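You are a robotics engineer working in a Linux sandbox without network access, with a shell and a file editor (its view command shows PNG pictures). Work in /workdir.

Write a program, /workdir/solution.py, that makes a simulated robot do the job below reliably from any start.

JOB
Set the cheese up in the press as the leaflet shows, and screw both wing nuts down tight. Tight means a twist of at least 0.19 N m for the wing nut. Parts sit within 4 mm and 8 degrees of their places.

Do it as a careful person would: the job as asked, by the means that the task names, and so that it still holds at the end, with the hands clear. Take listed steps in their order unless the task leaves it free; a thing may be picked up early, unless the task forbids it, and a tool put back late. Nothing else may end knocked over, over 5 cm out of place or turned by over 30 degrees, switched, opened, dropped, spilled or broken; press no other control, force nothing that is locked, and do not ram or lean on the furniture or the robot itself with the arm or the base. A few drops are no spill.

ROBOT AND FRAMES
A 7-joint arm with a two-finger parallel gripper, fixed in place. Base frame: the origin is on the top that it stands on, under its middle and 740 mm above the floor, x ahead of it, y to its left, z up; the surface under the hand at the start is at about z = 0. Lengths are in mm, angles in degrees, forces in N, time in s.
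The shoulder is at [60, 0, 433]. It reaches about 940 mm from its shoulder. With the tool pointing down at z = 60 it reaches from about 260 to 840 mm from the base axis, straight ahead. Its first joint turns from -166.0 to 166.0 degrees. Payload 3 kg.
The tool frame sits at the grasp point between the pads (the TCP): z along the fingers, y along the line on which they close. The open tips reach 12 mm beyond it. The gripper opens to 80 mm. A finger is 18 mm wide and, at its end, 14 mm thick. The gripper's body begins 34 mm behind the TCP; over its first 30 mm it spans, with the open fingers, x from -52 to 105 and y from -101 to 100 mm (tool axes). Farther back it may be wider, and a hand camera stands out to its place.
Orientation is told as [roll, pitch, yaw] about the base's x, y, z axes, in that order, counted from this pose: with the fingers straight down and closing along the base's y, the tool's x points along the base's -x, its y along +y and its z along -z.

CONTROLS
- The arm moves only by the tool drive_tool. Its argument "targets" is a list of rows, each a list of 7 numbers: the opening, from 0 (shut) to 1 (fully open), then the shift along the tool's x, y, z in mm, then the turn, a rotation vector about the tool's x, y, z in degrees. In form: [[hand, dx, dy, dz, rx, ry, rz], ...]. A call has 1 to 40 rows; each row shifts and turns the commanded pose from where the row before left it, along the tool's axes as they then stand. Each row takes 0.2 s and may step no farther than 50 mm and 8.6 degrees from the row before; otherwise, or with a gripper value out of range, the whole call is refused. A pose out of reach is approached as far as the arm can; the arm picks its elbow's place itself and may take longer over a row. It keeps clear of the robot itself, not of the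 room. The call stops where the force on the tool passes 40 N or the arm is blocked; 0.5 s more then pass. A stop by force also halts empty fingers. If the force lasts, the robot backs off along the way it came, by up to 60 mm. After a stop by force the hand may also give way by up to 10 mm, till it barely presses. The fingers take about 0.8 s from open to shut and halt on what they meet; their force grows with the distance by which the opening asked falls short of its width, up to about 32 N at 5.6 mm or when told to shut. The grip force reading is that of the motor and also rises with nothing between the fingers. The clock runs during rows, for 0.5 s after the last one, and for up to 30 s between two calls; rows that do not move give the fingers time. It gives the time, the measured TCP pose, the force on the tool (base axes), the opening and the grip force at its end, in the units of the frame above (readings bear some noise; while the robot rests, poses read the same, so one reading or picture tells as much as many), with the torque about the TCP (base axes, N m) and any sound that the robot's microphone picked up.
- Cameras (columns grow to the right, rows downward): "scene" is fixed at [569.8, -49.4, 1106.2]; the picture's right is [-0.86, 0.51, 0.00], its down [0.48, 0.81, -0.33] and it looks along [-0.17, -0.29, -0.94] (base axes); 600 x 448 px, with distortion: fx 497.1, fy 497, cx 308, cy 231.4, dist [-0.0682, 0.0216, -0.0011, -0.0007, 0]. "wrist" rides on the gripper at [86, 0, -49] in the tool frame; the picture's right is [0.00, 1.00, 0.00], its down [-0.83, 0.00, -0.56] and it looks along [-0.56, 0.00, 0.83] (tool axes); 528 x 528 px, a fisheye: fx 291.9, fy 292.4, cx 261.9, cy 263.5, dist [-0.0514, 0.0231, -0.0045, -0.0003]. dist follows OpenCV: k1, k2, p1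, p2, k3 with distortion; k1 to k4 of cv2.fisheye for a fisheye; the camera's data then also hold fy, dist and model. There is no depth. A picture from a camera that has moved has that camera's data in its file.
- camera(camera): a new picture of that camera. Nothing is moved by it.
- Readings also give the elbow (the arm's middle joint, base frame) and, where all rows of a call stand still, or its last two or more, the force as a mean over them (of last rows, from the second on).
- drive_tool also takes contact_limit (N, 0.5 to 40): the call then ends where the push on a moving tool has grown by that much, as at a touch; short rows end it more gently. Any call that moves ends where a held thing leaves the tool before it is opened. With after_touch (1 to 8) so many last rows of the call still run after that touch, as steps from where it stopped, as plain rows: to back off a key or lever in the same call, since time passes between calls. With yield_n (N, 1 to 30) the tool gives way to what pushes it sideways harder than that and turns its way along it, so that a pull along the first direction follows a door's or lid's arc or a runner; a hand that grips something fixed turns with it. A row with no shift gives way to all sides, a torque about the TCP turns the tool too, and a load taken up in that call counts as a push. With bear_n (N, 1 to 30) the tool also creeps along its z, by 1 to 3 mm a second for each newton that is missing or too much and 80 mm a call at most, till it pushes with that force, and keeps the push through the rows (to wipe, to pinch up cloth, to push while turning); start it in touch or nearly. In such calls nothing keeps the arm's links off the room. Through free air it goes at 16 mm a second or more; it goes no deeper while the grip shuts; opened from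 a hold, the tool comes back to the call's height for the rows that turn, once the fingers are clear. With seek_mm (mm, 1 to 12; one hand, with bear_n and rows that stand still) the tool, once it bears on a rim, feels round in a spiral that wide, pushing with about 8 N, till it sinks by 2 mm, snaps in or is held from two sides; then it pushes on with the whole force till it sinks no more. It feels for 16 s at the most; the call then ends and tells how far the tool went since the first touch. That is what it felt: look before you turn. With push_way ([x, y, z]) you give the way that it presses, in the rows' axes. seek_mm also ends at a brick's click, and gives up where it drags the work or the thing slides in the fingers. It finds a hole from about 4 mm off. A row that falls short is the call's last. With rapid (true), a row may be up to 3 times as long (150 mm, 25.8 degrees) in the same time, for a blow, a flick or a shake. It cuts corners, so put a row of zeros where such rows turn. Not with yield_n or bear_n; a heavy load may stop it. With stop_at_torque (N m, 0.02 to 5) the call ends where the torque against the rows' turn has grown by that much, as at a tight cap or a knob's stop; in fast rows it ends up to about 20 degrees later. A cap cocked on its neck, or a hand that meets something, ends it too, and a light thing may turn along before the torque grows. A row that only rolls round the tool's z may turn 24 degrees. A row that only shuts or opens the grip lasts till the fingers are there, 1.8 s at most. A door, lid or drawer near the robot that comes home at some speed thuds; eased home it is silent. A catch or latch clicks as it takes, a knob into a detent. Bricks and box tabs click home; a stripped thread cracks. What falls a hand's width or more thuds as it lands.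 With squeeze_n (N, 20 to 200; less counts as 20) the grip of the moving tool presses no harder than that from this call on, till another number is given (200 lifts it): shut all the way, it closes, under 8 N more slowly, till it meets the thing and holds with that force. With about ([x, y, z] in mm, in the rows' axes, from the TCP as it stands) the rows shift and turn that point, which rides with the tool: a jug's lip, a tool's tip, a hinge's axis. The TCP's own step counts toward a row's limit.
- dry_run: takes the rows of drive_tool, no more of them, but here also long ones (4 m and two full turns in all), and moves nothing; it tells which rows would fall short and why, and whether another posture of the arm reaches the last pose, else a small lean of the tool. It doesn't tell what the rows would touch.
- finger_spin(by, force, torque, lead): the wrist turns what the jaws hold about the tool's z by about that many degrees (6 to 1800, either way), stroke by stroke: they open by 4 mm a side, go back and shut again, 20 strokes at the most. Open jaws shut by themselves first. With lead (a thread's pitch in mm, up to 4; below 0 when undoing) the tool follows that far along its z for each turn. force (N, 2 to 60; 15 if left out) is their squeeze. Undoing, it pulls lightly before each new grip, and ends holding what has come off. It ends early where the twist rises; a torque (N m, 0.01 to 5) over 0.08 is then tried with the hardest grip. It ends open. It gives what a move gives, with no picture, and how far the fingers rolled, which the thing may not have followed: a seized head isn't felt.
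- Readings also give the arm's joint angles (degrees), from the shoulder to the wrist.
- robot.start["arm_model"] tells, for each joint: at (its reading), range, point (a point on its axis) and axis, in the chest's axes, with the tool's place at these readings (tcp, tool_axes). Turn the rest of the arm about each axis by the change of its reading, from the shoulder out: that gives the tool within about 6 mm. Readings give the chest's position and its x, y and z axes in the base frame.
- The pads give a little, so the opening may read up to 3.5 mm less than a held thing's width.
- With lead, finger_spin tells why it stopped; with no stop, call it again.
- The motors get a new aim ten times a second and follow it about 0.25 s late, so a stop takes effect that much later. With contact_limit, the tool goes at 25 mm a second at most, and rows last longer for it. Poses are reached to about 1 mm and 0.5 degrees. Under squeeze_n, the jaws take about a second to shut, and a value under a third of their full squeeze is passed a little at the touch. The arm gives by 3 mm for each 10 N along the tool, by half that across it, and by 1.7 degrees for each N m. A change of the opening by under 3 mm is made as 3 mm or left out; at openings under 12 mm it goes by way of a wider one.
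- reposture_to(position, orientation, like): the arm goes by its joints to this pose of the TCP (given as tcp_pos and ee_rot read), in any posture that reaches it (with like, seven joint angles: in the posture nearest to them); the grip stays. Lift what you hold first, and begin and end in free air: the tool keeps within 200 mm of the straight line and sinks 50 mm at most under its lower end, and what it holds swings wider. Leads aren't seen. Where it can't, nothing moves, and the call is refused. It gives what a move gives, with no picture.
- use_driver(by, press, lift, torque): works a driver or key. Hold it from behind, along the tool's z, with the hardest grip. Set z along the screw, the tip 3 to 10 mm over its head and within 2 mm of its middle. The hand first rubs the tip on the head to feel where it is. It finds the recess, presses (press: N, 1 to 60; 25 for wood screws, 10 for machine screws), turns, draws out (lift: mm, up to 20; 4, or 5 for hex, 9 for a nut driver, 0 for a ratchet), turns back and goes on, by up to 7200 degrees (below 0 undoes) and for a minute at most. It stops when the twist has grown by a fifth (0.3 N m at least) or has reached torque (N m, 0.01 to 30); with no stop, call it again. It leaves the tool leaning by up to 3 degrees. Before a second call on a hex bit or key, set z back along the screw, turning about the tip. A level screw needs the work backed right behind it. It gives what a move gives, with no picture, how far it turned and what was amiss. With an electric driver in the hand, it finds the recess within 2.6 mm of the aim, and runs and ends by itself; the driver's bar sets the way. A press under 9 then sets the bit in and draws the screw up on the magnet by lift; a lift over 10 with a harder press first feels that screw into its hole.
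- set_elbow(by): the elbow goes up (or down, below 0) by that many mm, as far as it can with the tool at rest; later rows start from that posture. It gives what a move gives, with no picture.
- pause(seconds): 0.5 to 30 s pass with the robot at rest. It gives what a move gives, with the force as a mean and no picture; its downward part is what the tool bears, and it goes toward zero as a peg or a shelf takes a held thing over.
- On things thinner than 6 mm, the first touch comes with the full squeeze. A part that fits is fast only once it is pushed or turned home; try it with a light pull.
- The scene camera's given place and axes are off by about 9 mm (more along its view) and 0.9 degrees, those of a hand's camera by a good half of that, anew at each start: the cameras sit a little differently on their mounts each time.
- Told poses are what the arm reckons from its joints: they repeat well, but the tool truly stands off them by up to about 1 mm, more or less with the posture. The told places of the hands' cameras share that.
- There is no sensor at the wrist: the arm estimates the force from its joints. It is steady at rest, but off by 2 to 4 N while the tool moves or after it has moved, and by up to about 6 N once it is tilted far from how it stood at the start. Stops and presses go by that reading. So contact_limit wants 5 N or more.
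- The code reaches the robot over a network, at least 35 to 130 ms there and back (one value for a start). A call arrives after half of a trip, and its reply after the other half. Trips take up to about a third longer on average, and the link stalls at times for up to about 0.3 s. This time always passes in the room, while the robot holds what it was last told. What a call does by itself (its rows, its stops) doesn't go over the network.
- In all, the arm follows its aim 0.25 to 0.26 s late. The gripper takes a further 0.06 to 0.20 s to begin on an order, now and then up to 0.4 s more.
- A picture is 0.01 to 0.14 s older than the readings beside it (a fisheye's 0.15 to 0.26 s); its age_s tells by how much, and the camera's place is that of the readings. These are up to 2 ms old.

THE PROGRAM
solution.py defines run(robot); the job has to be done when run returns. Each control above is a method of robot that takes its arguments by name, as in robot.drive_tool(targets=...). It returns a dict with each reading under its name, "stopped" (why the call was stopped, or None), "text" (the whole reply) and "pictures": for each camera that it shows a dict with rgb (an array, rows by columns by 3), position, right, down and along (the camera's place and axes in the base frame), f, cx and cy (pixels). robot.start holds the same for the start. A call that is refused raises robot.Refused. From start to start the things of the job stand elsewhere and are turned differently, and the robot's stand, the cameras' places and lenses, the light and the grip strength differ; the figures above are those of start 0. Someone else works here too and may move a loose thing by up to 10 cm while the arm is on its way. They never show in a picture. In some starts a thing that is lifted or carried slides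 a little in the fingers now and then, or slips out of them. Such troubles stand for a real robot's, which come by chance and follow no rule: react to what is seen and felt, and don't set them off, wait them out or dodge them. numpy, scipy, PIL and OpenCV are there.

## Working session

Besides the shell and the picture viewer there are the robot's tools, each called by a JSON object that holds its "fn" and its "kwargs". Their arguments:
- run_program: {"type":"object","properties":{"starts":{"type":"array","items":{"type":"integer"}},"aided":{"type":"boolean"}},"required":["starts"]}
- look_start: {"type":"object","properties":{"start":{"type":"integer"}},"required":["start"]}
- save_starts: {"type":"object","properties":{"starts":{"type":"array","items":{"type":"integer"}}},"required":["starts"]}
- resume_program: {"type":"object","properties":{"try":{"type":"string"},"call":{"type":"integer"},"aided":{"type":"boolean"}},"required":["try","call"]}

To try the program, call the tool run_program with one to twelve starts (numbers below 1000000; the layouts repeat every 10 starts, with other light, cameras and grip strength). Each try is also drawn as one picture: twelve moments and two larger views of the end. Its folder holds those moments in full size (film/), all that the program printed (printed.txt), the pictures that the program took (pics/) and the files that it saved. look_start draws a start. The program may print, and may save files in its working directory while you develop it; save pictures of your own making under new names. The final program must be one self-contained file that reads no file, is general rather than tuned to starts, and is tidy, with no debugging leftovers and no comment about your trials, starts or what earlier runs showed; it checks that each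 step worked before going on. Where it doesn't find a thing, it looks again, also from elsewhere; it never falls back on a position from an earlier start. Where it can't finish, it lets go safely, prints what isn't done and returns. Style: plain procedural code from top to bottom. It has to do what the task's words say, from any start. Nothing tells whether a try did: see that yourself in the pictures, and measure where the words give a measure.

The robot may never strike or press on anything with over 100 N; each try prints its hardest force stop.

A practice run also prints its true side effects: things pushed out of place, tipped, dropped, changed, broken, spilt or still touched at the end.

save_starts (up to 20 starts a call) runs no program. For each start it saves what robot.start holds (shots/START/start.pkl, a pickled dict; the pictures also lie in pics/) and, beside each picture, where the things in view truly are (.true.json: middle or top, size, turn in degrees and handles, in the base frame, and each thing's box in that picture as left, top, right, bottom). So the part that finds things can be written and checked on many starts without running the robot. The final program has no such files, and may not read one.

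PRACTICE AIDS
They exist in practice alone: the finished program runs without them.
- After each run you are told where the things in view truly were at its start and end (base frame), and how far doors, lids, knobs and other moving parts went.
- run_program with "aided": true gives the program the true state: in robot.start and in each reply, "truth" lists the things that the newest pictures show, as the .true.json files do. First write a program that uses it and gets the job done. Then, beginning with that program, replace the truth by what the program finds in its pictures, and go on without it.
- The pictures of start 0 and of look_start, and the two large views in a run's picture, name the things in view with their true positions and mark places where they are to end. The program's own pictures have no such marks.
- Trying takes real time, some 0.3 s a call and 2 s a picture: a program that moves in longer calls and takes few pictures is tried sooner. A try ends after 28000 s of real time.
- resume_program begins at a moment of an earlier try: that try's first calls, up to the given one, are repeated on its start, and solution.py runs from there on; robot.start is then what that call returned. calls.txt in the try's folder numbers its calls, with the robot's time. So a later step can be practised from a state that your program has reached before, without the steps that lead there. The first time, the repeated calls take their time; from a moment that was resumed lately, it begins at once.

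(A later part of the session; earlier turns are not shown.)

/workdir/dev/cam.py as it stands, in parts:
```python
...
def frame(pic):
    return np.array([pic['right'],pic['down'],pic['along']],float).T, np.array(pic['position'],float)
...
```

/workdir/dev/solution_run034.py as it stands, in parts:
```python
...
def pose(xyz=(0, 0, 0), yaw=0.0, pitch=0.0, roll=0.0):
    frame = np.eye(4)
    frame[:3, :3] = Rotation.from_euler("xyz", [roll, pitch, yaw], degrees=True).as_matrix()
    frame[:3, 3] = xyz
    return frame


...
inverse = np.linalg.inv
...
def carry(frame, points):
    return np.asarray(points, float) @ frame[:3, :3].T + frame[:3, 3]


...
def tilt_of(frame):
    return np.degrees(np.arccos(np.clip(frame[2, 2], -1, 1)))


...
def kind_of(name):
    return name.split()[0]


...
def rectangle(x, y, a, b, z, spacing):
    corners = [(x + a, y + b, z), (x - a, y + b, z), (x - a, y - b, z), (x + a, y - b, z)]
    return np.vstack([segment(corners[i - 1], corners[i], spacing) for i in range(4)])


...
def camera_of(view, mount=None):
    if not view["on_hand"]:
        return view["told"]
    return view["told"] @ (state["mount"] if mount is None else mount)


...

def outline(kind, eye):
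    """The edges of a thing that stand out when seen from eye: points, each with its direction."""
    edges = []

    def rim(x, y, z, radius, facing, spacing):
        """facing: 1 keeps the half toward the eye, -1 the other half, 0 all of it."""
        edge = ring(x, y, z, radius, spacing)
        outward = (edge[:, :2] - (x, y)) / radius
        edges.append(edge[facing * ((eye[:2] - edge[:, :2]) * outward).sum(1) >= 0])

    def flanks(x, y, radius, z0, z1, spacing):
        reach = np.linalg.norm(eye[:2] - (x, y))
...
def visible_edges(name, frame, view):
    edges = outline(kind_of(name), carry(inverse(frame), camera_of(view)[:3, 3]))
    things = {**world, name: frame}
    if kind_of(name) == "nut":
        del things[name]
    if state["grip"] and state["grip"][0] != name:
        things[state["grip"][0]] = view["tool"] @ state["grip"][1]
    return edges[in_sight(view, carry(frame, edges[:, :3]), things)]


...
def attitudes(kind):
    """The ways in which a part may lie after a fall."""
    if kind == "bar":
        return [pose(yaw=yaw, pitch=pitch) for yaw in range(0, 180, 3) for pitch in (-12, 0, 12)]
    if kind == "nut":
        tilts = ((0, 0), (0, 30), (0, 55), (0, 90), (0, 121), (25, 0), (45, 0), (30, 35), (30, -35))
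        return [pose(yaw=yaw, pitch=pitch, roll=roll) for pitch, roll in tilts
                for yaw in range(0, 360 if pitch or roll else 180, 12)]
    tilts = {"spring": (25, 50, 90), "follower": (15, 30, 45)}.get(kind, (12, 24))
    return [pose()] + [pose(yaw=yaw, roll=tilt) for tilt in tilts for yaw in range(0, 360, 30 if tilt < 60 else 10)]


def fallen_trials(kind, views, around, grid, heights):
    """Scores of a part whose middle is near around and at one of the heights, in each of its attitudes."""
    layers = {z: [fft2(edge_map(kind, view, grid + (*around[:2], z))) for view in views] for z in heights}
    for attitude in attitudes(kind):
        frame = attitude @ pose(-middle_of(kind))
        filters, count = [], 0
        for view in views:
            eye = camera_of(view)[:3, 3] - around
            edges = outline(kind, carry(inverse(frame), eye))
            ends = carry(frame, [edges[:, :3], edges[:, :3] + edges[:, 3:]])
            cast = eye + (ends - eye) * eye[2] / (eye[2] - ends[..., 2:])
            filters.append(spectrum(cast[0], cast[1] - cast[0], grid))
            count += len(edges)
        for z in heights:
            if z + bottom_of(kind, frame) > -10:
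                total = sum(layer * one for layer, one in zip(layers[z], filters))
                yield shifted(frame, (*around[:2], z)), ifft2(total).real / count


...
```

```bash
cd /workdir; sed -n 900,1330p solution.py
```

```text
def riders_of(name):
    """The things that stand on the press or on the peg board."""
    if name not in ("press", "board") or name not in world:
        return []
    return [other for other, frame in world.items() if other != name and frame[2, 3] > 5
            and distance_to(name, carry(inverse(world[name]), np.r_[frame[:2, 3], 5])) < 0]


def find(name, views, around, radius, spread=STANDING):
    """Search the pictures for an upright thing at the height of around. Returns its pose, or None."""
    kind, found = kind_of(name), []
    cell = stencil(kind)[1]
    grid = level_grid(kind, radius, cell)
    for guess, score in peaks(upright_trials(kind, views, np.asarray(around, float), grid), grid, radius, 5, 10 * cell):
        if score > 0.1 and is_free(name, guess) and stands_out(kind, guess, views):
            frame, share = fit(name, guess, views, spread)
            if share > SURE[kind]:
                found.append((score * share, pose((*frame[:2, 3], around[2]), heading(frame[:3, 0]))))
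    return max(found, key=lambda entry: entry[0])[1] if found else None


def find_fallen(name, views, around, radius):
    """Search the pictures for a part that may lie in any way and on anything. Returns its pose, or None."""
    kind, found = kind_of(name), []
    middle, cell = middle_of(kind), stencil(kind)[1]
    wide, close = level_grid(kind, radius, cell), level_grid(kind, 25, cell)
    heights = np.arange(10, max(135, SEATS[kind][0] + 40), 15)
    for rough, _ in peaks(fallen_trials(kind, views, np.r_[around[:2], 30], wide, heights), wide, radius, 7, 25):
        centre = carry(rough, middle)
        trials = fallen_trials(kind, views, centre, close, centre[2] + np.arange(-18, 19, 6))
        for guess, score in peaks(trials, close, 25, 3, 4):
            if score > 0.08:
                frame, share = fit(name, guess, views, FREE, pivot=guess @ pose(middle))
                if share > SURE[kind] and is_free(name, frame) and bottom_of(kind, frame) > -8:
                    found.append((score * share, frame))
    return max(found, key=lambda entry: entry[0])[1] if found else None


# ---------------------------------------------------------------- keeping track

def settle(name, frame):
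    """Note an upright thing's new pose; what stands on it has gone along."""
    if name in world:
        frame = spun(kind_of(name), frame, heading(world[name][:3, 0]) - heading(frame[:3, 0]))
        for rider in riders_of(name):
            world[rider] = frame @ inverse(world[name]) @ world[rider]
    world[name] = frame


def recognise(name, views, around, radius):
    frame = find(name, views, around, radius)
    if frame is not None:
        settle(name, frame)
    return frame is not None


def forget(name):
    if name in world:
        state["lost"][name] = world.pop(name)[:3, 3]


def ground_at(place):
    """The height of what a thing at this place would stand on."""
    for name, top in (("board", BOARD_TOP), ("press", DECK)):
        if name in world and distance_to(name, carry(inverse(world[name]), np.r_[place[:2], 5])) < 0:
            return top
    return 0.0


def on_table(place, margin):
    """Whether a place lies among the things on the table, or at most margin outside them."""
    return cv2.pointPolygonTest(state["table"], tuple(place[:2]), True) > -margin


def look_round(place):
    """Pictures of a place from three sides, each from the lowest spot above it that has room for the arm."""
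    distance, bearing = from_shoulder(place)
    views = []
    for turn in (0, 85, 170):
        goals = (posture_for(hand_pose(polar(np.clip(distance, 315, 680), bearing, z), bearing + turn))
                 for z in (210, 250, 290, 330, 380))
        travel(next((q for q in goals if q is not None and clearance(q) > 20), None))
        views.append(look())
    return views


def circle_press():
    """Four pictures from above the press that together show the whole work place."""
    middle = pose(world["press"][:3, 3], from_shoulder(world["press"][:3, 3])[1])
    views = []
    for yaw, place in ((0, (20, 40, 320)), (-85, (40, 0, 300)), (90, (-40, 20, 290)), (170, (-70, -20, 290))):
        travel(posture_for(middle @ hand_pose(place, yaw)))
        views.append(look())
    return views


def rise_to(height):
    move(raised(state["tool"], max(0, height - state["tool"][2, 3])))


def calibrate_camera(views):
    """Fit the press's pose and the wrist camera's true place together, from several guesses. True if they fit well."""
    fits = []
    for x, y in ((0, 0), (-7, 0), (7, 0), (0, -7), (0, 7)):
        frame, state["mount"] = world["press"], pose((x, y, 0))
        for _ in range(2):
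            frame, share = fit("press", frame, views, reaches=(12, 8, 5, 3, 2, 1.5), calibrate=True)
        fits.append((share, frame, state["mount"]))
    share, world["press"], state["mount"] = max(fits, key=lambda entry: entry[0])
    return share > 0.6


def find_press():
    """Find the press, and by it the wrist camera's true place. Returns the pictures taken round it."""
    hints = [find("press", [view_of(state["robot"].start, camera)], polar(400, 0, 0), 700, UNCALIBRATED)
             for camera in ("wrist", "scene")]
    rise_to(320)
    places = [hint[:3, 3] for hint in hints if hint is not None] + [polar(450, way, 0) for way in (-20, 30, -60)]
    for place in places:
        distance, bearing = from_shoulder(place)
        travel(posture_for(hand_pose(polar(np.clip(distance, 400, 550), bearing, 340), bearing)))
        frame = find("press", [look()], place, 400, UNCALIBRATED)
        if frame is not None:
            world["press"] = spun("press", frame, wrap(from_shoulder(frame[:3, 3])[1] - heading(frame[:3, 0])))
            views = circle_press()
            if calibrate_camera(views):
                return views
            del world["press"]
            state["mount"] = np.eye(4)
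    raise Trouble("the press was not found")


def search_board():
    """Look for the peg board and for the springs and nuts on it."""
    press = world["press"][:3, 3]
    bearing = from_shoulder(press)[1]
    places = [world["board"][:3, 3]] if "board" in world else []
    for place in places + [polar(300, bearing + aside, 0) for aside in (40, -40)]:
        views = look_round(place)
        if recognise("board", views, place, 250):
            for name in ("spring 1", "spring 2", "nut 1", "nut 2"):
                recognise(name, views, raised(world["board"], BOARD_TOP)[:3, 3], 90)
            return


def survey():
    """Find the press, the parts and the things to keep clear of."""
    views = find_press()
    for name in ("mould", "follower", "pan", "bar", "board", "leaflet"):
        recognise(name, views, world["press"][:3, 3], 600)
    if "leaflet" not in world:
        recognise("leaflet", [look("scene")], world["press"][:3, 3], 600)
    if "bar" in world:
        for name in ("cheese 1", "cheese 2"):
            recognise(name, views, world["bar"][:3, 3], 400)
    search_board()
    state["table"] = cv2.convexHull(np.float32([frame[:2, 3] for frame in world.values()]))


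def search_for(name):
    """Look for a part where it was last seen, and then all over the table."""
    kind = kind_of(name)
    last = state["lost"].get(name, world.get("board" if kind in ("spring", "nut") else "press", world["press"])[:3, 3])
    bearing = from_shoulder(world["press"][:3, 3])[1]
    places = [polar(distance, bearing + np.degrees(aside / distance), 0)
              for distance in (280, 500, 720) for aside in (-250, 0, 250)]
    for place in [last] + sorted(places, key=lambda other: np.linalg.norm(other - last)):
        views = look_round(place)
        if "board" in world and np.linalg.norm(place - world["board"][:3, 3]) < 200:
            recognise("board", views, world["board"][:3, 3], 140)
        frame = find_fallen(name, views, place, 180)
        if frame is not None:
            foot = frame[:3, 3]
            level = ground_at(foot) if foot[2] < ground_at(foot) + 5 else foot[2]
            world[name] = pose((*foot[:2], level), heading(frame[:3, 0])) if tilt_of(frame) < UPRIGHT else frame
            return
    raise Trouble(f"the {kind} was not found")


def is_still_there(name):
    """Look at a part from close by and note its pose. A part that has been moved is forgotten."""
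    views, was = [look()], world[name]
    if tilt_of(was) > UPRIGHT or not recognise(name, views, was[:3, 3], 140):
        world[name], share = fit_near(name, was, views, (3, 3, 0, 0, 0, 2), pose(was[:3, 3]))
        if share < 0.75 * SURE[kind_of(name)]:
            forget(name)
            return False
    if distance_between(world[name], was) > 7 or angle_between(world[name], was) > 10:
        forget(name)
    return name in world


def press_shift(frame):
    """How far its rods stand from their noted places, with the press at this pose."""
    return np.linalg.norm((frame - world["press"]) * (ROD_X, 0, 0, 1))


def check_press(view):
    """The press's pose as this picture shows it; it has to be where it was noted."""
    frame, share = fit("press", world["press"], [view], (3, 3, 0, 0, 0, 1))
    if share < 0.27 or (share > 0.6 and press_shift(frame) > 5):
        raise Trouble("the press is not seen where it stood")
    return frame if press_shift(frame) < 5 else world["press"]


def locate_press():
    """Look at the press from all round, and note its pose if it has been moved. Returns the pictures."""
    views, was = circle_press(), world["press"]
    frame = find("press", views, was[:3, 3], 160)
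    if frame is None:
        raise Trouble("the press is not seen")
    if press_shift(spun("press", frame, heading(was[:3, 0]) - heading(frame[:3, 0]))) > 1.5:
        settle("press", frame)
    return views


# ---------------------------------------------------------------- picking up

# How high above its foot a part is gripped, and how wide it is there.
GRIPS = {"pan": (17, 3.6), "mould": (76, 4.6), "follower": (48, 37.2), "bar": (19, 41.8),
         "spring": (26, 23.5), "nut": (16, 20.4)}
RIMS = {"pan": 67.2, "mould": 51.0}
# For far parts the hand leans, and stays back and low so that only the ends of the pads grip: (lean, back, low).
FAR_GRASPS = [(15, 0, 0), (23, 0, 0), (31, 0, 0), (35, 4, 0), (42, 6, 0), (50, 6, 0),
              (42, 11, 4), (42, 16, 8), (42, 20, 11), (42, 23, 13.5)]
WING_SPAN = 51.0
FINGER_ROOM = 23.0


def lies_flat(kind, frame):
    return kind in ("spring", "nut") and tilt_of(frame) > 55


def grasps(kind, frame):
    """The hand poses that suit a part, and its width there.

    They are in line with its axis; on a part that lies flat they lean toward its top, to stand it up.
    """
    height, width = GRIPS[kind]
    if lies_flat(kind, frame):
        centre = carry(frame, (0, 0, 19))
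        centre[2] = max(centre[2], bottom_of(kind, frame) + 17)
        hands = [hand_pose(centre, heading(frame[:3, 2]) + turn, lean) for turn in (0, 180) for lean in (27, -45)]
        if kind == "nut":
            return [hand for hand in hands if hand[:3, 2] @ frame[:3, 2] < 0.1], WING_SPAN
        return hands, width
    if kind in RIMS:
        hands = [hand_pose((0, 0, height) + RIMS[kind] * unit(yaw + side), yaw)
                 for yaw in range(0, 360, 15) for side in (-90, 90)]
    elif kind in ROUND:
        hands = [hand_pose((0, 0, height), yaw) for yaw in range(0, 360, 15)]
    else:
        hands = [hand_pose((0, 0, height) - (38 if kind == "bar" else 0) * unit(yaw), yaw) for yaw in (0, 180)]
    return [frame @ hand for hand in hands], width


def awkward_grasps(kind, frame):
    """Lists of hand poses, the better first, each with a width, that only serve to set a part aside."""
    hands, width = grasps(kind, frame)
    yield hands, width
    if kind == "bar":
        yield [hand @ pose((back, 0, 0)) for hand in hands for back in (-108, 32, 67)], width
    elif kind in ("spring", "nut"):
        centre = carry(frame, middle_of(kind))
        centre[2] = max(centre[2], bottom_of(kind, frame) + 17)
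        widths = {yaw: np.ptp(carry(frame, hull_points(kind)) @ unit(yaw + 90)) for yaw in range(0, 180, 15)}
        for leans, yaw in itertools.product(((0,), (-25, 25), (-45, 45), (-55, 55)), sorted(widths, key=widths.get)):
            yield [hand_pose(centre, yaw + turn, lean) for turn in (0, 180) for lean in leans], widths[yaw] - 8
    else:
        for lean, short, low in FAR_GRASPS:
            yield [hand @ pose(pitch=side * lean) @ pose((-side * low, 0, -short))
                   for hand in hands for side in (-1, 1)], width


def roomiest(hands, opening, ignore, top=90, may_fold=False):
    """The hand pose that leaves most room on its way in, with the joint angles at the top of that way."""
    options = []
    for hand, folded in itertools.product(hands, (False, True)):
        if folded and not (may_fold and from_shoulder(hand[:3, 3])[0] < 380):
            continue
        joints, cost = posture_for(hand, folded), 0.0
        for back in (0, top / 2, top):
            joints = None if joints is None else joints_for(hand @ pose((0, 0, -back)), joints, STRAIGHT)
            room = np.zeros(1) if joints is None else room_for(joints, opening, ignore)
            if room.min() < 2:
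                break
            cost += np.exp(-room / 8).sum() + 0.3 * np.exp(-abs(state["arm"]["range"].T - joints) / 8).sum()
        else:
            options.append((cost + abs(joints - state["joints"]).max() / 400, hand, joints))
    return min(options, key=lambda option: option[0])[1:] if options else None


def easy_grasp(name, frame, spare=0.0):
    """A grasp that suits a part and lifts it freely without folding the arm: pose, joints and width, or None."""
    kind = kind_of(name)
    hands, width = grasps(kind, frame)
    under_stand = distance_to("stand", carry(raised(frame, 70), hull_points(kind))).min() < 15 + spare
    choice = None if under_stand else roomiest(hands, width + FINGER_ROOM + spare, [name])
    return choice and (*choice, width)


def awkward_grasp(name, frame):
    for hands, width in awkward_grasps(kind_of(name), frame):
        choice = roomiest(hands, width + FINGER_ROOM, [name], may_fold=True)
        if choice:
            return (*choice, width)
    raise Trouble(f"the {kind_of(name)} cannot be reached")


def sits_in_hand(view):
    """Measure how the part lies in the hand; False if it is not seen there as it should be."""
    name, offset = state["grip"]
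    frame = guess = view["tool"] @ offset
    spread = (3, 2, 4, 4, 5, 0) if name in RIMS else (4, 1, 4, 0, 6, 1)
    for _ in range(3):
        last = frame
        frame, share = fit_near(name, last, [view], spread, view["tool"], trust=0.09)
        if distance_between(last, frame) < 2.5 and angle_between(last, frame) < 3:
            break
    if kind_of(name) == "nut" and angle_between(guess, frame) < 7:
        slid = shifted(guess, (frame - guess)[:3, 3])
        frame, share = fit_near(name, slid, [view], (2, 1, 2, 0, 0, 1), view["tool"])
    if share < 0.4:
        return False
    state["grip"] = (name, inverse(view["tool"]) @ frame)
    return True


def grip(name):
    """Grip a part after a last look from close by. False if it can only be set aside in that grip."""
    kind = kind_of(name)
    for _ in range(5):
        if name not in world:
            search_for(name)
        was = world[name]
        easy = easy_grasp(name, was)
        hand, joints, width = easy or awkward_grasp(name, was)
        travel(joints)
        if is_still_there(name):
            break
    else:
        raise Trouble(f"the {kind} does not stay where it is seen")
    hand = world[name] @ inverse(was) @ hand
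    set_opening(width + FINGER_ROOM)
    move(hand @ pose((0, 0, -50)))
    if feel_to(hand, 5) and distance_between(state["tool"], hand) > 5:
        raise Trouble(f"the fingers met something above the {kind}")
    set_opening(0)
    offset = inverse(state["tool"]) @ world.pop(name)
    if kind == "spring" and offset[2, 2] > 0:
        offset = offset @ pose(2 * middle_of(kind), roll=180)
    good = bool(easy) and tilt_of(was) < UPRIGHT
    state["grip"] = (name, spun(kind, offset, heading(offset[1]) - 90))
    state["width"] = width if good else max(state["gap"], 4)
    if not holds() or (good and not sits_in_hand(look())):
        release()
        raise Trouble(f"the fingers did not close well on the {kind}")
    return good


def release():
    name, offset = state["grip"]
    world[name], state["grip"] = state["tool"] @ offset, None
    set_opening(state["gap"] + 16)


def upright(frame):
    """A pose at the origin, tipped upright by the shortest way."""
    frame = nudge(np.r_[0, 0, 0, tilt_of(frame) * unit(heading(frame[:3, 2]) - 90)]) @ frame
    return shifted(frame, -frame[:3, 3])


def landing_hand():
    """The hand's pose with its load on the table at the origin.

    The load is as nearly upright as the hand's bulk allows; if it would fall over then, the hand is upright.
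    """
    name, offset = state["grip"]
    plumb = upright(state["tool"] @ DOWN) @ DOWN
    for hand in poses_between(upright(state["tool"] @ offset) @ inverse(offset), plumb, 3):
        load = hand @ offset
        hand = shifted(hand, (*-load[:2, 3], -bottom_of(kind_of(name), load)))
        if tilt_of(load) < 46 and (carry(hand, HAND_BALLS[:, :3])[:, 2] - HAND_BALLS[:, 3]).min() > 3:
            break
    return hand


def way_aside():
    """Hand poses that take the held part, low and straight, to a near free spot where it is easy to grip."""
    name, offset = state["grip"]
    kind, here, landing = kind_of(name), state["tool"] @ offset, landing_hand()
    body, flat = np.vstack([hull_points(kind) * scale for scale in (1, 0.6, 0.2)]), lies_flat(kind, landing @ offset)
    lowest = max(18, 55 - bottom_of(kind, here) if kind in ("spring", "nut") else 0)
    lifts = [raised(state["tool"], lowest + more) for more in (0, 30, 60, 100)] + [state["tool"] @ pose((0, 0, -70))]
    lifts = [up for up in lifts if tightness_of([up]) < 1]
    steps, best, least = range(-330, 331, 30), None, np.inf
    options = itertools.product(steps, steps, (0, 35, -35, 90, -90))
    for effort, x, y, turn in sorted((np.hypot(x, y) + 3 * abs(turn), x, y, turn) for x, y, turn in options):
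        spot = here[:3, 3] * (1, 1, 0) + (x, y, 0)
        distance, bearing = from_shoulder(spot)
        hand = pose(spot, turn) @ landing
        there = hand @ offset if flat else pose(spot, heading((hand @ offset)[:3, 0]))
        if not (290 < distance < 790 and on_table(spot, 10) and room_at(carry(there, body)).min() > 13):
            continue
        is_handy = functools.cache(lambda: all(easy_grasp(name, shifted(there, out * unit(bearing)), spare=8)
                                               for out in (-10, 10)))
        for up in lifts:
            way = [up, raised(hand, bottom_of(kind, up @ offset)), hand, raised(hand, 90)]
            cost = effort + distance_between(state["tool"], up) + 2 * flat * max(0, 420 - distance)
            if cost < least:
                cost += 600 * tightness_of(way, min(0.8, (least - cost) / 600))
            if cost < least and is_handy():
                best, least = way[:3], cost
    if best is None:
        raise Trouble(f"there is no free spot for the {kind}")
    return best


def set_down(depth):
    """Lower what is held until it stands, let go and draw the hand up."""
    name = state["grip"][0]
    feel_to(raised(state["tool"], -depth), 3)
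    release()
    foot = world[name][:3, 3]
    if tilt_of(world[name]) < 46:
        world[name] = pose((*foot[:2], ground_at(foot)), heading(world[name][:3, 0]))
    else:
        forget(name)
    move(raised(state["tool"], 90), 15)
```

```bash
cd /workdir; sed -n 1330,1703p solution.py
```

```text
def set_aside():
    """Stand the held part on the table, to grip it anew. If it is still tipped, let it settle on its foot unpressed."""
    up, over, down = way_aside()
    tipped = 25 < tilt_of(down @ state["grip"][1]) < 55
    move(up, 6)
    move(over, 15)
    set_down(distance_between(over, down) + (-3 if tipped else 10))


def pick_up(name):
    """Grip a part well and lift it clear of what is round it."""
    for _ in range(4):
        if grip(name):
            foot = held_height()
            top = max(110 if name == "bar" else 85, SEATS[kind_of(name)][1] + 12 if foot > 20 else 0)
            move(raised(state["tool"], 15), 5)
            return move(raised(state["tool"], max(0, top - foot - 15)), 20)
        set_aside()
    raise Trouble(f"the {kind_of(name)} cannot be gripped well")


# ---------------------------------------------------------------- putting in place

# From where, in tool axes and counted from the way in, the camera may see the rod's tip beside the part.
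LOOKOUTS = {"bar": [(-45, 0, -16), (-10, 65, -16), (-10, -65, -16)],
            "spring": [(-65, 0, -10), (-30, 35, -12), (-30, -35, -12)],
            "nut": [(-65, 0, -12), (-30, 35, -12), (-30, -35, -12)]}


def rod_of(name):
    """The tip, in the press's frame, of the rod that a part is aimed at."""
    return np.array([ROD_X if name.endswith("1") else -ROD_X, 0, ROD_TOP])


def place_of(name, press, z=0.0, turn=0.0):
    """A part's pose at height z over its place in the press, turned against the press by turn."""
    return press @ pose(rod_of(name) * (kind_of(name) in ("spring", "nut"), 0, 0) + (0, 0, z), turn)


def hand_for(place, z):
    return raised(place, z) @ inverse(state["grip"][1])


def held_height():
    return (state["tool"] @ state["grip"][1])[2, 3]


def sight_way_in(name, place, joints):
    """Measure, from close above its place, how the part lies in the hand and where the press or its rod stands."""
    kind, tips = kind_of(name), []
    for count, offset in enumerate(LOOKOUTS.get(kind, [(0, 0, -12)])):
        lookout = hand_for(place, SEATS[kind][1]) @ pose(offset)
        if not count:
            travel(joints_for(raised(lookout, 15), joints))
        move(lookout)
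        view = look()
        if not sits_in_hand(view) or (kind == "nut" and tilt_of(state["tool"] @ state["grip"][1]) > 4):
            raise Trouble(f"the {kind} has turned in the fingers")
        if kind in LOOKOUTS:
            tips.append(fit_near("press", world["press"], [view], (3, 3, 0, 0, 0, 0), near=rod_of(name), trust=0.1))
            if tips[-1][1] > 0.58:
                break
    press, share = max(tips, key=lambda tip: tip[1], default=(None, 0))
    if share > 0.42:
        return press
    check_press(view)
    return world["press"]


def aim(name):
    """Bring the held part exactly above its way in. Returns the pose on the table right under it."""
    kind, press = kind_of(name), world["press"]
    seat, entry = SEATS[kind]
    if kind == "nut":
        turns = [from_shoulder(place_of(name, press)[:3, 3])[1] + 165 - heading(press[:3, 0])]
    else:
        turns = [0] if kind == "bar" else range(0, 360, 15)
    hands = [hand_for(place_of(name, press, turn=turn), seat) for turn in turns]
    choice = roomiest(hands, GRIPS[kind][1] + 16, [], entry - seat + 30)
    if not choice:
        raise Trouble(f"the hand has no room to put the {kind} in")
    turn = next(turn for turn, hand in zip(turns, hands) if hand is choice[0])
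    press = sight_way_in(name, place_of(name, press, turn=turn), choice[1])
    place = place_of(name, press, turn=turn)
    if kind == "pan":  # hung by its rim, it comes to stand a little toward the hand
        place[:2, 3] -= 0.018 * (hand_for(place, 0) - place)[:2, 3]
    elif kind in ("mould", "follower"):
        place[:2, 3] = (place[:2, 3] + world["pan" if kind == "mould" else "mould"][:2, 3]) / 2
    move(hand_for(place, entry + 8))
    move_exactly(hand_for(place, entry))
    return place


def lead_in(name, place):
    """Lower the aimed part to its seat and let it go. Returns where the hand let go."""
    kind = kind_of(name)
    seat = SEATS[kind][0]
    if kind in ("bar", "spring") and feel_to(hand_for(place, ROD_TOP - 8), 1.0):
        raise Trouble(f"the {kind} missed its rod")
    feel_to(hand_for(place, seat + 0.5 if kind == "spring" else seat - 4), 3.0)
    if held_height() > seat + (30 if kind in ("bar", "spring") else 8):
        raise Trouble(f"the {kind} stopped short of its place")
    release()
    hand = state["tool"]
    move(raised(hand, 110 if kind == "bar" else 100), 20)
    return hand


def accept(name, frame, press):
    """Whether a part that is seen at frame sits in its place. If so, that is noted."""
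    kind = kind_of(name)
    place = place_of(name, press, SEATS[kind][0])
    off = frame[:3, 3] - place[:3, 3]
    if np.linalg.norm(off[:2]) > 7 or abs(off[2]) > 11 or tilt_of(frame) > UPRIGHT:
        return False
    level = frame[2, 3] if kind == "nut" else place[2, 3]
    world[name] = world["press"] @ inverse(press) @ pose((*frame[:2, 3], level), heading(frame[:3, 0]))
    return True


def check_seat(name):
    """Look whether a part that has been let go sits in its place."""
    kind = kind_of(name)
    view = look()
    press = check_press(view)
    guess = pose(place_of(name, press, SEATS[kind][0])[:3, 3], heading(world[name][:3, 0]))
    spread = (5, 5, 1, 0, 0, 0) if kind in RIMS else (3, 3, 5, 0, 0, 0) if kind == "spring" else (5, 5, 3, 2, 2, 1)
    frame, share = fit_near(name, guess, [view], spread)
    if share < SURE[kind] or not accept(name, frame, press):
        raise Trouble(f"the {kind} is not seen in its place")


def take_again(hand, held):
    """Go back to where the hand let a part go, grip it as it was held and lift it a little."""
    if feel_to(hand, 5) and distance_between(state["tool"], hand) > 5:
        raise Trouble(f"the fingers met something above the {held[0]}")
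    set_opening(0)
    del world[held[0]]
    state["grip"] = held
    move(raised(hand, 6), 2)


def set_in(name, place):
    """Set the aimed part in. The pan and the mould have play: if they come to stand off their middle, shift them."""
    held, aimed = state["grip"], place
    for allowed in (1.8, 2.2, 2.8):
        hand = lead_in(name, aimed)
        check_seat(name)
        off = (world[name] - place)[:3, 3] * (1, 1, 0)
        if name not in RIMS or np.linalg.norm(off) < allowed:
            return
        take_again(hand, held)
        aimed = shifted(aimed, -off)
        move_exactly(hand_for(aimed, SEATS[name][0] + 6), 2)
    raise Trouble(f"the {name} does not come to its middle")


def back_off():
    """Open the fingers if they have lost their hold, and draw the hand up."""
    note(state["robot"].pause(seconds=0.5))
    if state["grip"] and not holds():
        release()
    rise = SEATS[kind_of(state["grip"][0])][1] + 12 - held_height() if state["grip"] else 60
    if state["grip"] and ground_at(state["tool"][:3, 3]) < DECK:
        rise = 0
    drive(rows_to(raised(state["tool"], np.clip(rise, 0, 90)), 10), contact_limit=20)


def is_centred(name, views):
    place = place_of(name, world["press"], SEATS[name][0])[:3, 3]
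    return recognise(name, views, place, 30) and np.linalg.norm(world[name][:3, 3] - place) < 3


def recover(name):
    """After a mishap: empty the hand, look the press over and find the part. True if it has fallen into its place."""
    back_off()
    if state["grip"]:
        set_aside()
    else:
        forget(name)
    views = locate_press()
    if name not in world:
        search_for(name)
        if name not in RIMS and accept(name, world[name], world["press"]):
            return True
    if name == "follower" and name not in riders_of("press") and not is_centred("mould", views):
        put_in("mould")
    return False


def put_in(name):
    """Fetch a part and put it in its place; after a mishap, try again."""
    for attempt in range(12):
        try:
            if attempt and recover(name):
                return
            pick_up(name)
            place = aim(name)
            return start_thread(name, place) if kind_of(name) == "nut" else set_in(name, place)
        except Trouble as trouble:
            print(f"Mishap: {trouble}.")
    raise Trouble(f"the {kind_of(name)} could not be put in its place")


# ---------------------------------------------------------------- the wing nuts

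PITCH = 1.5
NUT_GRIP = GRIPS["nut"][0]
WINGS_CLEAR = 64.0
FIRST_TURN = 240.0


def winding(place):
    """How far the hand is turned back from pointing away from the shoulder."""
    return wrap(heading(state["tool"][:3, 1]) - 90 - from_shoulder(place)[1] - 60) + 60


def roll(angle, rate, pitch=0.0, **options):
    """Turn the hand about its own axis, clockwise from above. Returns why it stopped, or None."""
    count = int(abs(angle) / rate) + 1
    return drive([[0, 0, pitch * angle / 360 / count, 0, 0, angle / count]] * count, **options)


def leave_nut():
    set_opening(WINGS_CLEAR)
    rise_to(ROD_TOP + 60)


def start_thread(name, place):
    """Set the aimed nut on its rod, turn it into the thread and try it with a light pull."""
    if not feel_to(hand_for(place, ROD_TOP - 8), 0.7):
        raise Trouble("the nut did not meet its rod")
    roll(FIRST_TURN, 15, bear_n=5)
    if not drive([[0, 0, -0.7, 0, 0, 0]] * 8, contact_limit=7):
        raise Trouble("the nut did not take the thread")
    release()
    world[name] = place @ pose((0, 0, ROD_TOP - 3), -FIRST_TURN)
    leave_nut()


def sight_nut(name):
    """Look at a nut on its rod, note how its wings stand and return the height of its foot."""
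    leave_nut()
    place = world[name][:3, 3]
    travel(posture_for(hand_pose(place + (0, 0, 75), from_shoulder(place)[1] + 30) @ pose((-35, 0, 0))))
    view = look()
    check_press(view)
    fits = [fit(name, world[name] @ pose(yaw=turn), [view], (2, 2, 3, 0, 0, 10), (8, 5, 3, 2, 1.5))
            for turn in range(0, 180, 20)]
    frame, share = max(fits, key=lambda found: found[1])
    if share < 0.4:
        raise Trouble("a nut is not seen on its rod")
    if np.linalg.norm(frame[:2, 3] - place[:2]) > 2.5:
        place = frame[:3, 3]
    world[name] = pose(place, heading(frame[:3, 0]))
    return frame[2, 3]


def take_hold(name):
    """Wind the open hand back as far as the wings allow, and shut it on the nut's hub."""
    place = world[name][:3, 3]
    bearing = from_shoulder(place)[1]
    back = (heading(world[name][:3, 0]) - bearing) % 180
    hand = hand_pose(place + (0, 0, NUT_GRIP), bearing + back)
    set_opening(WINGS_CLEAR)
    roll(winding(place) - back, 24)
    if state["tool"][2, 3] > hand[2, 3] + 10:
        move(raised(hand, 30))
        if feel_to(hand, 5):
            raise Trouble("the fingers met something above a nut")
    move(hand)
    set_opening(0)
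    if state["gap"] < 12:
        raise Trouble("the fingers did not close on a nut")


def stroke(name, rate, torque):
    """Turn the gripped nut on to the end of the hand's range. True if the twist stopped it."""
    place, first = world[name][:3, 3], state["tool"][:3, 3]
    before = winding(place)
    stopped = roll(before + 45, rate, PITCH, stop_at_torque=torque)
    turned = before - winding(place)
    state["turned"][name] += turned
    world[name] = raised(world[name], -PITCH * turned / 360) @ pose(yaw=-turned)
    if turned > 150:
        world[name][:2, 3] += 0.5 * ((first + state["tool"][:3, 3]) / 2 - place)[:2]
    return bool(stopped)


def is_tight():
    """Ease off and turn on again, twice: a tight nut stops the hand each time within a few degrees."""
    for _ in range(2):
        roll(-3, 1.5)
        if not roll(14, 1.0, stop_at_torque=0.42):
            return False
    return True


def run_down(name):
    """Run a nut down quickly, meet its seat slowly and tighten it."""
    take_hold(name)
    for _ in range(30):
        quick = state["turned"][name] + winding(world[name][:3, 3]) + 45 < 1850
        if stroke(name, *((15, 0.55) if quick else (2.5, 0.5))):
            before = winding(world[name][:3, 3])
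            if is_tight():
                return
            world[name] = world[name] @ pose(yaw=winding(world[name][:3, 3]) - before)
        if winding(world[name][:3, 3]) < -40:
            take_hold(name)
    raise Trouble("a nut does not come tight")


def screw_down(name):
    """Tighten a nut and see that it has come all the way down; after a mishap, try again."""
    for attempt in range(4):
        try:
            if attempt:
                leave_nut()
                locate_press()
            sight_nut(name)
            run_down(name)
            if sight_nut(name) < SEATS["nut"][0] + 4.5:
                return
            raise Trouble("a nut binds above its seat")
        except Trouble as trouble:
            print(f"Mishap: {trouble}.")
    raise Trouble("a nut could not be screwed down")


# ---------------------------------------------------------------- the job

STEPS = [(put_in, "pan", "the whey pan between the pins"),
         (put_in, "mould", "the mould in the pan"),
         (put_in, "follower", "the follower on the curd"),
         (put_in, "bar", "the bar over the rods"),
         (put_in, "spring 1", "the first spring on its rod"),
         (put_in, "spring 2", "the second spring on its rod"),
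         (put_in, "nut 1", "the first wing nut on its rod"),
         (put_in, "nut 2", "the second wing nut on its rod"),
         (screw_down, "nut 2", "one wing nut tight"),
         (screw_down, "nut 1", "the other wing nut tight")]


def let_go():
    """Stand what is held on the table, or else on what lies under it, and take the open hand up."""
    if state["grip"]:
        with contextlib.suppress(Trouble):
            set_aside()
    if state["grip"]:
        with contextlib.suppress(Trouble):
            set_down(held_height() + 5)
    state["grip"] = None
    set_opening(max(state["opening"], state["gap"] + 16))
    drive(rows_to(raised(state["tool"], 60), 15), contact_limit=15)


def run(robot):
    begin(robot)
    state["turned"] = {"nut 1": FIRST_TURN, "nut 2": FIRST_TURN}
    left = list(STEPS)
    try:
        survey()
        for step, name, _ in STEPS:
            step(name)
            left.pop(0)
        rise_to(ROD_TOP + 130)
        print("The cheese is set up in the press and both wing nuts are tight.")
    except (Trouble, robot.Refused) as trouble:
        print(f"Stopped: {trouble}. Not done: {'; '.join(words for _, _, words in left) or 'hand clear'}.")
        with contextlib.suppress(Trouble, robot.Refused):
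            let_go()
```

```bash
cd /workdir/dev; cat devhook.py; echo ------; cat pic.py; echo ------; cat res94.py; echo ------; cat off.py; echo -----; cat mont.py; echo ----; cat lg.sh; ls /workdir; ls -d /workdir/*/034* 2>/dev/null | head -20
```

```text
import pickle as _pk, time as _time, os as _os, inspect as _ins, functools as _ft
np.set_printoptions(precision=1, suppress=True, linewidth=200)
_log = open('log.txt', 'w')
def L(*a):
    print('%6.1f' % (state.get('t') or 0), *a, file=_log, flush=True)
_print = print
def print(*a, **k):
    _print(*a, **k)
    if 'file' not in k: L('PRINT', *a)
def fmt(frame):
    return 'p=%s rpy=%s' % (frame[:3, 3], Rotation.from_matrix(frame[:3, :3]).as_euler('xyz', degrees=True))
NV = [0]; LIMIT = [2400]
_look = look
def look(camera="wrist", tag=""):
    v = _look(camera)
    v['truth'] = state.get('pic_truth')
    e = {k: x for k, x in v.items() if k != 'image'}
    e.update(tag=tag or _ins.stack()[1].function, world=dict(world), grip=state['grip'], mount=state['mount'], t=state.get('t'), joints=state['joints'], call=state.get('calls'),
             state={k: v for k, v in state.items() if k not in ('robot', 'reply', 'pic_truth')})
    v['k'] = NV[0]; NV[0] += 1
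    _pk.dump(e, open('view%03d.pkl' % v['k'], 'wb'))
    L('look', v['k'], e['tag'], fmt(v['tool'] @ DOWN), 'gap', v['gap'])
    return v
_view_of = view_of
def view_of(reply, camera):
    state['pic_truth'] = reply.get('truth')
    return _view_of(reply, camera)
_note = note
def note(reply):
    state['t'] = reply['t']; state['reply'] = reply
    if reply['t'] > LIMIT[0]: raise SystemExit('time limit')
    for l in reply['text'].split('\n'):
        if 'sound' in l or 'heard' in l or 'microphone' in l: L('   SOUND', l)
    return _note(reply)
def show(tag):
    r = state['reply']
    L(f"{tag}: p={r['tcp_pos']} rot={r['ee_rot']} F={r['contact_force']} T={r['torque']} gap={r['finger_gap']} q={np.round(r['joint angles']).astype(int).tolist()}", (r['stopped'] or '')[:90])
NAMES={'press base':'press','whey pan':'pan','cheese mould':'mould','wooden follower':'follower','press bar':'bar','press spring':'spring','wing nut':'nut','peg board':'board','leaflet':'leaflet','small farm cheese':'cheese'}
def true_of(kind, frame, view):
    c = [o for o in view.get('truth') or [] if NAMES.get(o['name']) == kind]
    if not c: return ''
    o = min(c, key=lambda o: np.hypot(o['centre'][0] - frame[0, 3], o['centre'][1] - frame[1, 3]))
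    return 'TRUE %s foot %s yaw %s tilt %s' % (o['centre'], o['foot_top_z'][0], o['yaw'], o['tilt'])
_fit = fit
def fit(name, guess, views, *a, **k):
    f, s = _fit(name, guess, views, *a, **k)
    who = _ins.stack()[1].function
    if who not in ('find', 'fit_near', '<listcomp>', 'find_fallen'):
        d = inverse(guess) @ f
        L('  fit', who, name, 'near' if k.get('near') is not None else '', fmt(f), '%.2f' % s, 'change', fmt(d), true_of(kind_of(name), f, views[0]))
    else: state.setdefault('shares', []).append(round(s, 2))
    return f, s
_fit_near = fit_near
def fit_near(name, guess, views, *a, **k):
    f, s = _fit_near(name, guess, views, *a, **k)
    L('  fit_near', _ins.stack()[1].function, name, fmt(f), '%.2f' % s, 'change', fmt(inverse(guess) @ f), true_of(kind_of(name), f, views[0]))
    return f, s
_find = find
def find(name, views, around, radius, *a):
    state['shares'] = []
    f = _find(name, views, around, radius, *a)
    L('  find', name, radius, 'NONE' if f is None else fmt(f), *state['shares'], '' if f is None else true_of(kind_of(name), f, views[0]))
    return f
_find_fallen = find_fallen
def find_fallen(name, views, around, radius):
    state['shares'] = []
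    f = _find_fallen(name, views, around, radius)
    L('  find_fallen', name, radius, 'NONE' if f is None else fmt(f), *state['shares'], '' if f is None else true_of(kind_of(name), f, views[0]))
    return f
_sight_nut = sight_nut
def sight_nut(name):
    state['shares'] = []
    z = _sight_nut(name)
    L('  sight_nut', name, round(z, 1), fmt(world[name]), *state['shares'])
    return z
_drive = drive
def drive(rows, **o):
    s = _drive(rows, **o)
    if s or o: show('   drive %s %d %s' % (_ins.stack()[1].function, len(rows), o))
    return s
_set_opening = set_opening
def set_opening(w):
    _set_opening(w); show('   opening %.0f' % w)
_travel = travel
def travel(goal):
    _travel(goal); show('   travelled')
_swing = swing
def swing(goal):
    try: _swing(goal)
    except Exception: show('   SWING FAILED to %s' % goal); raise
    if abs(goal - state['joints']).max() > 6: L('      swing off', goal, state['joints'])
def _traced(f):
    @_ft.wraps(f)
    def g(*a, **k):
        L('>', f.__name__, *[x for x in a if isinstance(x, (str, int, float))], state.get('turned') or '')
        return f(*a, **k)
    return g
for _n in 'put_in take_again pick_up grip set_aside set_down aim lead_in check_seat back_off start_thread screw_down run_down stroke is_tight search_for search_board is_still_there let_go locate_press draw_nearer'.split():
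    if _n in globals(): globals()[_n] = _traced(globals()[_n])
_way_aside = way_aside
def way_aside():
    w = _way_aside()
    q = state['joints']
    for a, b in zip([state['tool']] + w, w):
        for h in poses_between(a, b, 20)[1:]: q = joints_for(h, q, STRAIGHT)
    L('  way_aside tight %.2f' % tightness_of(w + [raised(w[-1], 90)]), 'lift %.0f' % distance_between(state['tool'], w[0]), 'to', fmt(w[-1] @ DOWN), 'q', q.round().astype(int).tolist())
    return w
def from_view(robot, path):
    v = _pk.load(open(path, 'rb'))
    world.clear(); world.update(v['world']); state.clear(); state.update(v['state']); state['robot'] = robot
    if 'tcp_pos' in robot.start: note(robot.start)
------
from off import *
WR=np.eye(4); WR[:3,0]=[0,1,0]; WR[:3,1]=[-0.83,0,-0.56]; WR[:3,2]=[-0.56,0,0.83]; WR[:3,3]=[86,0,-49]
def pic(path,gap=80):
    j=json.load(open(path[:-4]+'.json')); j['rgb']=cv2.imread(path)[...,::-1].copy()
    told=np.eye(4); told[:3]=np.array([j['right'],j['down'],j['along'],j['position']],float).T
    state['tool']=told@inverse(WR); state['gap']=gap
    v=view_of({'pictures':{'wrist':j}},'wrist'); v['k']=0; v['tag']=path[-13:-10]
    return v
def pics(d): return sorted(glob.glob(d+'/pics/*_wrist.png'))
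------

def survey():
    from_view(state['robot'], '/workdir/runs/027_start94/view023.pkl')
STEPS[:] = STEPS[2:3]
------
"""offline helpers"""
import pickle,json,glob,sys,time
import numpy as np
np.set_printoptions(precision=2,suppress=True,linewidth=200)
for f in sorted(glob.glob('/workdir/dev/p[0-9]_*.py')):
    exec(compile(open(f).read(),f,'exec'))
from mont import mont
NAMES={'press base':'press','whey pan':'pan','cheese mould':'mould','wooden follower':'follower','press bar':'bar','press spring':'spring','wing nut':'nut','peg board':'board','leaflet':'leaflet'}
def truth_world(things):
    W={}
    for o in things:
        n=NAMES.get(o['name'])
        if not n: continue
        if n in('spring','nut'):
            n=n+(' 2' if n+' 1' in W else ' 1')
        W[n]=pose([o['centre'][0],o['centre'][1],o['foot_top_z'][0]],o['yaw'])
    return W
def layout(i):
    W={}
    for k in (i%10,i%10+10):
        for c in ('wrist','scene'):
            w=truth_world(json.load(open(f'/workdir/shots/{k}/pics/000_{c}.true.json'))['things'])
            if c=='scene' or True:
                for n in w:
                    if c=='scene' or n.split()[0] not in('spring','nut'): W[n]=w[n]
    return W
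class Fake:
    def __init__(s,i): s.start=pickle.load(open(f'/workdir/shots/{i}/start.pkl','rb'))
def setup(i):
    begin(Fake(i)); world.update(layout(i))
def run_dir(n): return sorted(glob.glob('/workdir/runs/%03d_*'%n))[0] if isinstance(n,int) else n
def load(n,k,apply=True):
    v=pickle.load(open(run_dir(n)+'/view%03d.pkl'%k,'rb'))
    v['image']=cv2.GaussianBlur(v['rgb'].astype(np.float32),(0,0),0.6); v['k']=k
    if apply:
        world.clear(); world.update(v['world']); state.update(grip=v['grip'],mount=v['mount'],tool=v['tool'],gap=v['gap'],joints=v['joints'])
    return v
def nviews(n): return len(glob.glob(run_dir(n)+'/view*.pkl'))
def fmt(frame):
    return 'p=%s rpy=%s' % (frame[:3, 3], Rotation.from_matrix(frame[:3, :3]).as_euler('xyz', degrees=True))
def draw(v,items=None,sc=1.0,box=None,label=True):
    im=cv2.resize(v['rgb'],None,fx=sc,fy=sc,interpolation=cv2.INTER_CUBIC)
    if items is None:
        items={n:f for n,f in world.items() if n not in('stand','leaflet')}
        if state.get('grip'): items[state['grip'][0]]=v['tool']@state['grip'][1]
    for n,f in items.items():
        e=visible_edges(n,f,v)
        for u in project(v,carry(f,e[:,:3])):
            cv2.circle(im,tuple(int(a) for a in ((u+.5)*sc-.5)*16),12,(0,255,0),-1,cv2.LINE_AA,4)
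    if box: im=im[int(box[1]*sc):int(box[3]*sc),int(box[0]*sc):int(box[2]*sc)].copy()
    if label: cv2.putText(im,f"{v['k']} {v['tag']}",(5,im.shape[0]-8),0,0.6,(255,0,0),2)
    return im
def sheet(n,ks,cols=3,sc=1.0,box=None,overlay=True):
    ims=[]
    for k in ks:
        v=load(n,k); ims.append(draw(v,None if overlay else {},sc,box))
    mont(ims,cols,'/workdir/v/a.png')
if 'arm' not in state: begin(Fake(0))
def survey(i,run=18):
    d='/workdir/runs/%03d_start%d'%(run,i)
    V=[load(d,k) for k in range(nviews(d))]
    T={}
    for v in V:
        for n,f in truth_world(v['truth'] or []).items():
            if kind_of(n) not in('nut','spring') or v['tag']=='board': T[n]=f
    return V,T
-----
import sys,pickle,cv2,numpy as np
def mont(ims,cols,out,scale=1.0):
    ims=[cv2.resize(i,None,fx=scale,fy=scale,interpolation=cv2.INTER_CUBIC if scale>1 else cv2.INTER_AREA) for i in ims]
    h=max(i.shape[0] for i in ims);w=max(i.shape[1] for i in ims)
    rows=(len(ims)+cols-1)//cols
    a=np.zeros((rows*h,cols*w,3),np.uint8)
    for k,i in enumerate(ims):
        a[k//cols*h:k//cols*h+i.shape[0],k%cols*w:k%cols*w+i.shape[1]]=i
    cv2.imwrite(out,a[...,::-1])
if __name__=='__main__':
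    L=pickle.load(open(sys.argv[1]+'/log.pkl','rb'))
    cols=int(sys.argv[2]);sc=float(sys.argv[3])
    sel=sys.argv[4:]
    ims=[]
    for k,e in enumerate(L):
        if 'pic' not in e: continue
        if sel and e['tag'] not in sel and str(k) not in sel: continue
        i=e['pic']['rgb'].copy()
        cv2.putText(i,f"{k} {e['tag']}",(5,520),0,0.6,(255,0,0),2)
        ims.append(i)
    mont(ims,cols,'/workdir/v/a.png',sc)
----
#!/bin/bash
# lg.sh run_dir t0 t1
awk -v a=${2:-0} -v b=${3:-99999} '$1>=a && $1<=b' /workdir/runs/$1/log.txt | grep -v "opening\|> stroke\|fit sight_nut\|> is_still\|> pick_up" | sed "s/{'nut 1.*}$//; s/stopped in row/row/; s/the force on the tool//; s/ T=\[[^]]*\]//; s/{'contact_limit': 7.0}//; s/changed by as much.*/touch/; s/  */ /g" | cut -c1-${4:-200}
__pycache__
dev
pics
runs
shots
solution.py
start0
v
/workdir/runs/034_start101
/workdir/runs/034_start107
/workdir/runs/034_start108
/workdir/runs/034_start109
/workdir/runs/034_start110
/workdir/runs/034_start111
/workdir/runs/034_start112
/workdir/runs/034_start113
/workdir/runs/034_start114
/workdir/runs/034_start115
/workdir/runs/034_start116
/workdir/runs/034_start117
```

```bash
cd /workdir/dev; mkdir -p old5; cp p[0-9]_*.py old5/
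python3 - <<'E'
import re
def sub(f,a,b):
    s=open(f).read(); assert s.count(a)==1,(f,a,s.count(a)); open(f,'w').write(s.replace(a,b))
import glob
def where(a):
    r=[f for f in sorted(glob.glob('p[0-9]_*.py')) if a in open(f).read()]; assert len(r)==1,(a,r); return r[0]
def S(a,b): sub(where(a),a,b)
S('''def outline(kind, eye):
    """The edges of a thing that stand out when seen from eye: points, each with its direction."""
    edges = []
''','''def outline(kind, frame, eye):
    """The edges that stand out when a thing is seen from eye: points of its own frame, each with its direction."""
    eye, edges = carry(inverse(frame), eye), []
    if kind == "bar" and tilt_of(frame) > 55:
        return rectangle(0, 12, 124.8, 12, np.copysign(20.8, frame[2, 1]), 3)[:, [0, 2, 1, 3, 5, 4]]
''')
S('''outline(kind_of(name), carry(inverse(frame), camera_of(view)[:3, 3]))''','''outline(kind_of(name), frame, camera_of(view)[:3, 3])''')
S('''outline(kind, carry(inverse(frame), eye))''','''outline(kind, frame, eye)''')
S('''        return [pose(yaw=yaw, pitch=pitch) for yaw in range(0, 180, 3) for pitch in (-12, 0, 12)]
''','''        return [pose(yaw=yaw, pitch=pitch, roll=roll)
                for yaw in range(0, 180, 3) for pitch in (-12, 0, 12) for roll in (0, 90)]
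''')
E
cat /workdir/runs/034_start107/printed.txt | head -30; sed -n '1,400p' /workdir/runs/034_start107/calls.txt | awk 'NR>170 && NR<225' | cut -c1-150; ls /workdir/runs/034_start107/pics | head -70 | tr '\n' ' '
```

```text
Mishap: the follower slipped out of the fingers.
Mishap: the arm was stopped on its way (the held thing left the tool; the commanded pose is now the measured one).
Mishap: the bar was not found.
Mishap: the bar was not found.
Mishap: the bar was not found.
Mishap: the bar was not found.
Mishap: the bar was not found.
Mishap: the bar was not found.
Mishap: the bar was not found.
Mishap: the bar was not found.
Mishap: the bar was not found.
Mishap: the bar was not found.
Mishap: the bar was not found.
Stopped: the bar could not be put in its place. Not done: the bar over the rods; the first spring on its rod; the second spring on its rod; the first wing nut on its rod; the second wing nut on its rod; one wing nut tight; the other wing nut tight.
171 260.5 s drive_tool
172 262.3 s drive_tool
173 263.3 s pause
174 263.4 s camera
175 266.4 s reposture_to
176 268.0 s reposture_to
177 269.2 s reposture_to
178 270.4 s reposture_to
179 271.5 s pause
180 271.5 s camera
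181 272.9 s drive_tool
182 273.8 s drive_tool
183 276.4 s drive_tool
184 278.1 s drive_tool
185 279.1 s pause
186 279.2 s camera
187 281.3 s drive_tool
188 282.9 s drive_tool
189 284.4 s reposture_to
190 285.4 s pause
191 286.4 s drive_tool
192 289.4 s drive_tool
193 291.8 s reposture_to
194 294.3 s reposture_to
195 297.4 s reposture_to
196 298.5 s pause
197 298.6 s camera
198 301.2 s reposture_to
199 302.3 s pause
200 302.4 s camera
201 305.2 s reposture_to
202 308.0 s reposture_to
203 309.0 s pause
204 309.1 s camera
205 311.9 s reposture_to
206 312.9 s pause
207 313.0 s camera
208 316.3 s reposture_to
209 319.1 s reposture_to
210 320.1 s pause
211 320.2 s camera
212 323.0 s reposture_to
213 324.0 s pause
214 324.1 s camera
215 326.9 s reposture_to
216 327.9 s pause
217 328.0 s camera
218 340.0 s reposture_to
219 342.7 s reposture_to
220 343.8 s pause
221 343.9 s camera
222 346.7 s reposture_to
223 347.8 s pause
224 348.0 s camera
000_scene.json 000_scene.png 000_wrist.json 000_wrist.png 006_wrist.json 006_wrist.png 009_wrist.json 009_wrist.png 013_wrist.json 013_wrist.png 018_wrist.json 018_wrist.png 021_wrist.json 021_wrist.png 026_wrist.json 026_wrist.png 030_wrist.json 030_wrist.png 033_wrist.json 033_wrist.png 042_wrist.json 042_wrist.png 049_wrist.json 049_wrist.png 060_wrist.json 060_wrist.png 072_wrist.json 072_wrist.png 078_wrist.json 078_wrist.png 085_wrist.json 085_wrist.png 096_wrist.json 096_wrist.png 1002_wrist.json 1002_wrist.png 1005_wrist.json 1005_wrist.png 1008_wrist.json 1008_wrist.png 1012_wrist.json 1012_wrist.png 1015_wrist.json 1015_wrist.png 1018_wrist.json 1018_wrist.png 1023_wrist.json 1023_wrist.png 1026_wrist.json 1026_wrist.png 1029_wrist.json 1029_wrist.png 1034_wrist.json 1034_wrist.png 1037_wrist.json 1037_wrist.png 1040_wrist.json 1040_wrist.png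 1044_wrist.json 1044_wrist.png 1047_wrist.json 1047_wrist.png 1050_wrist.json 1050_wrist.png 1055_wrist.json 1055_wrist.png 1058_wrist.json 1058_wrist.png 1061_wrist.json 1061_wrist.png 
```

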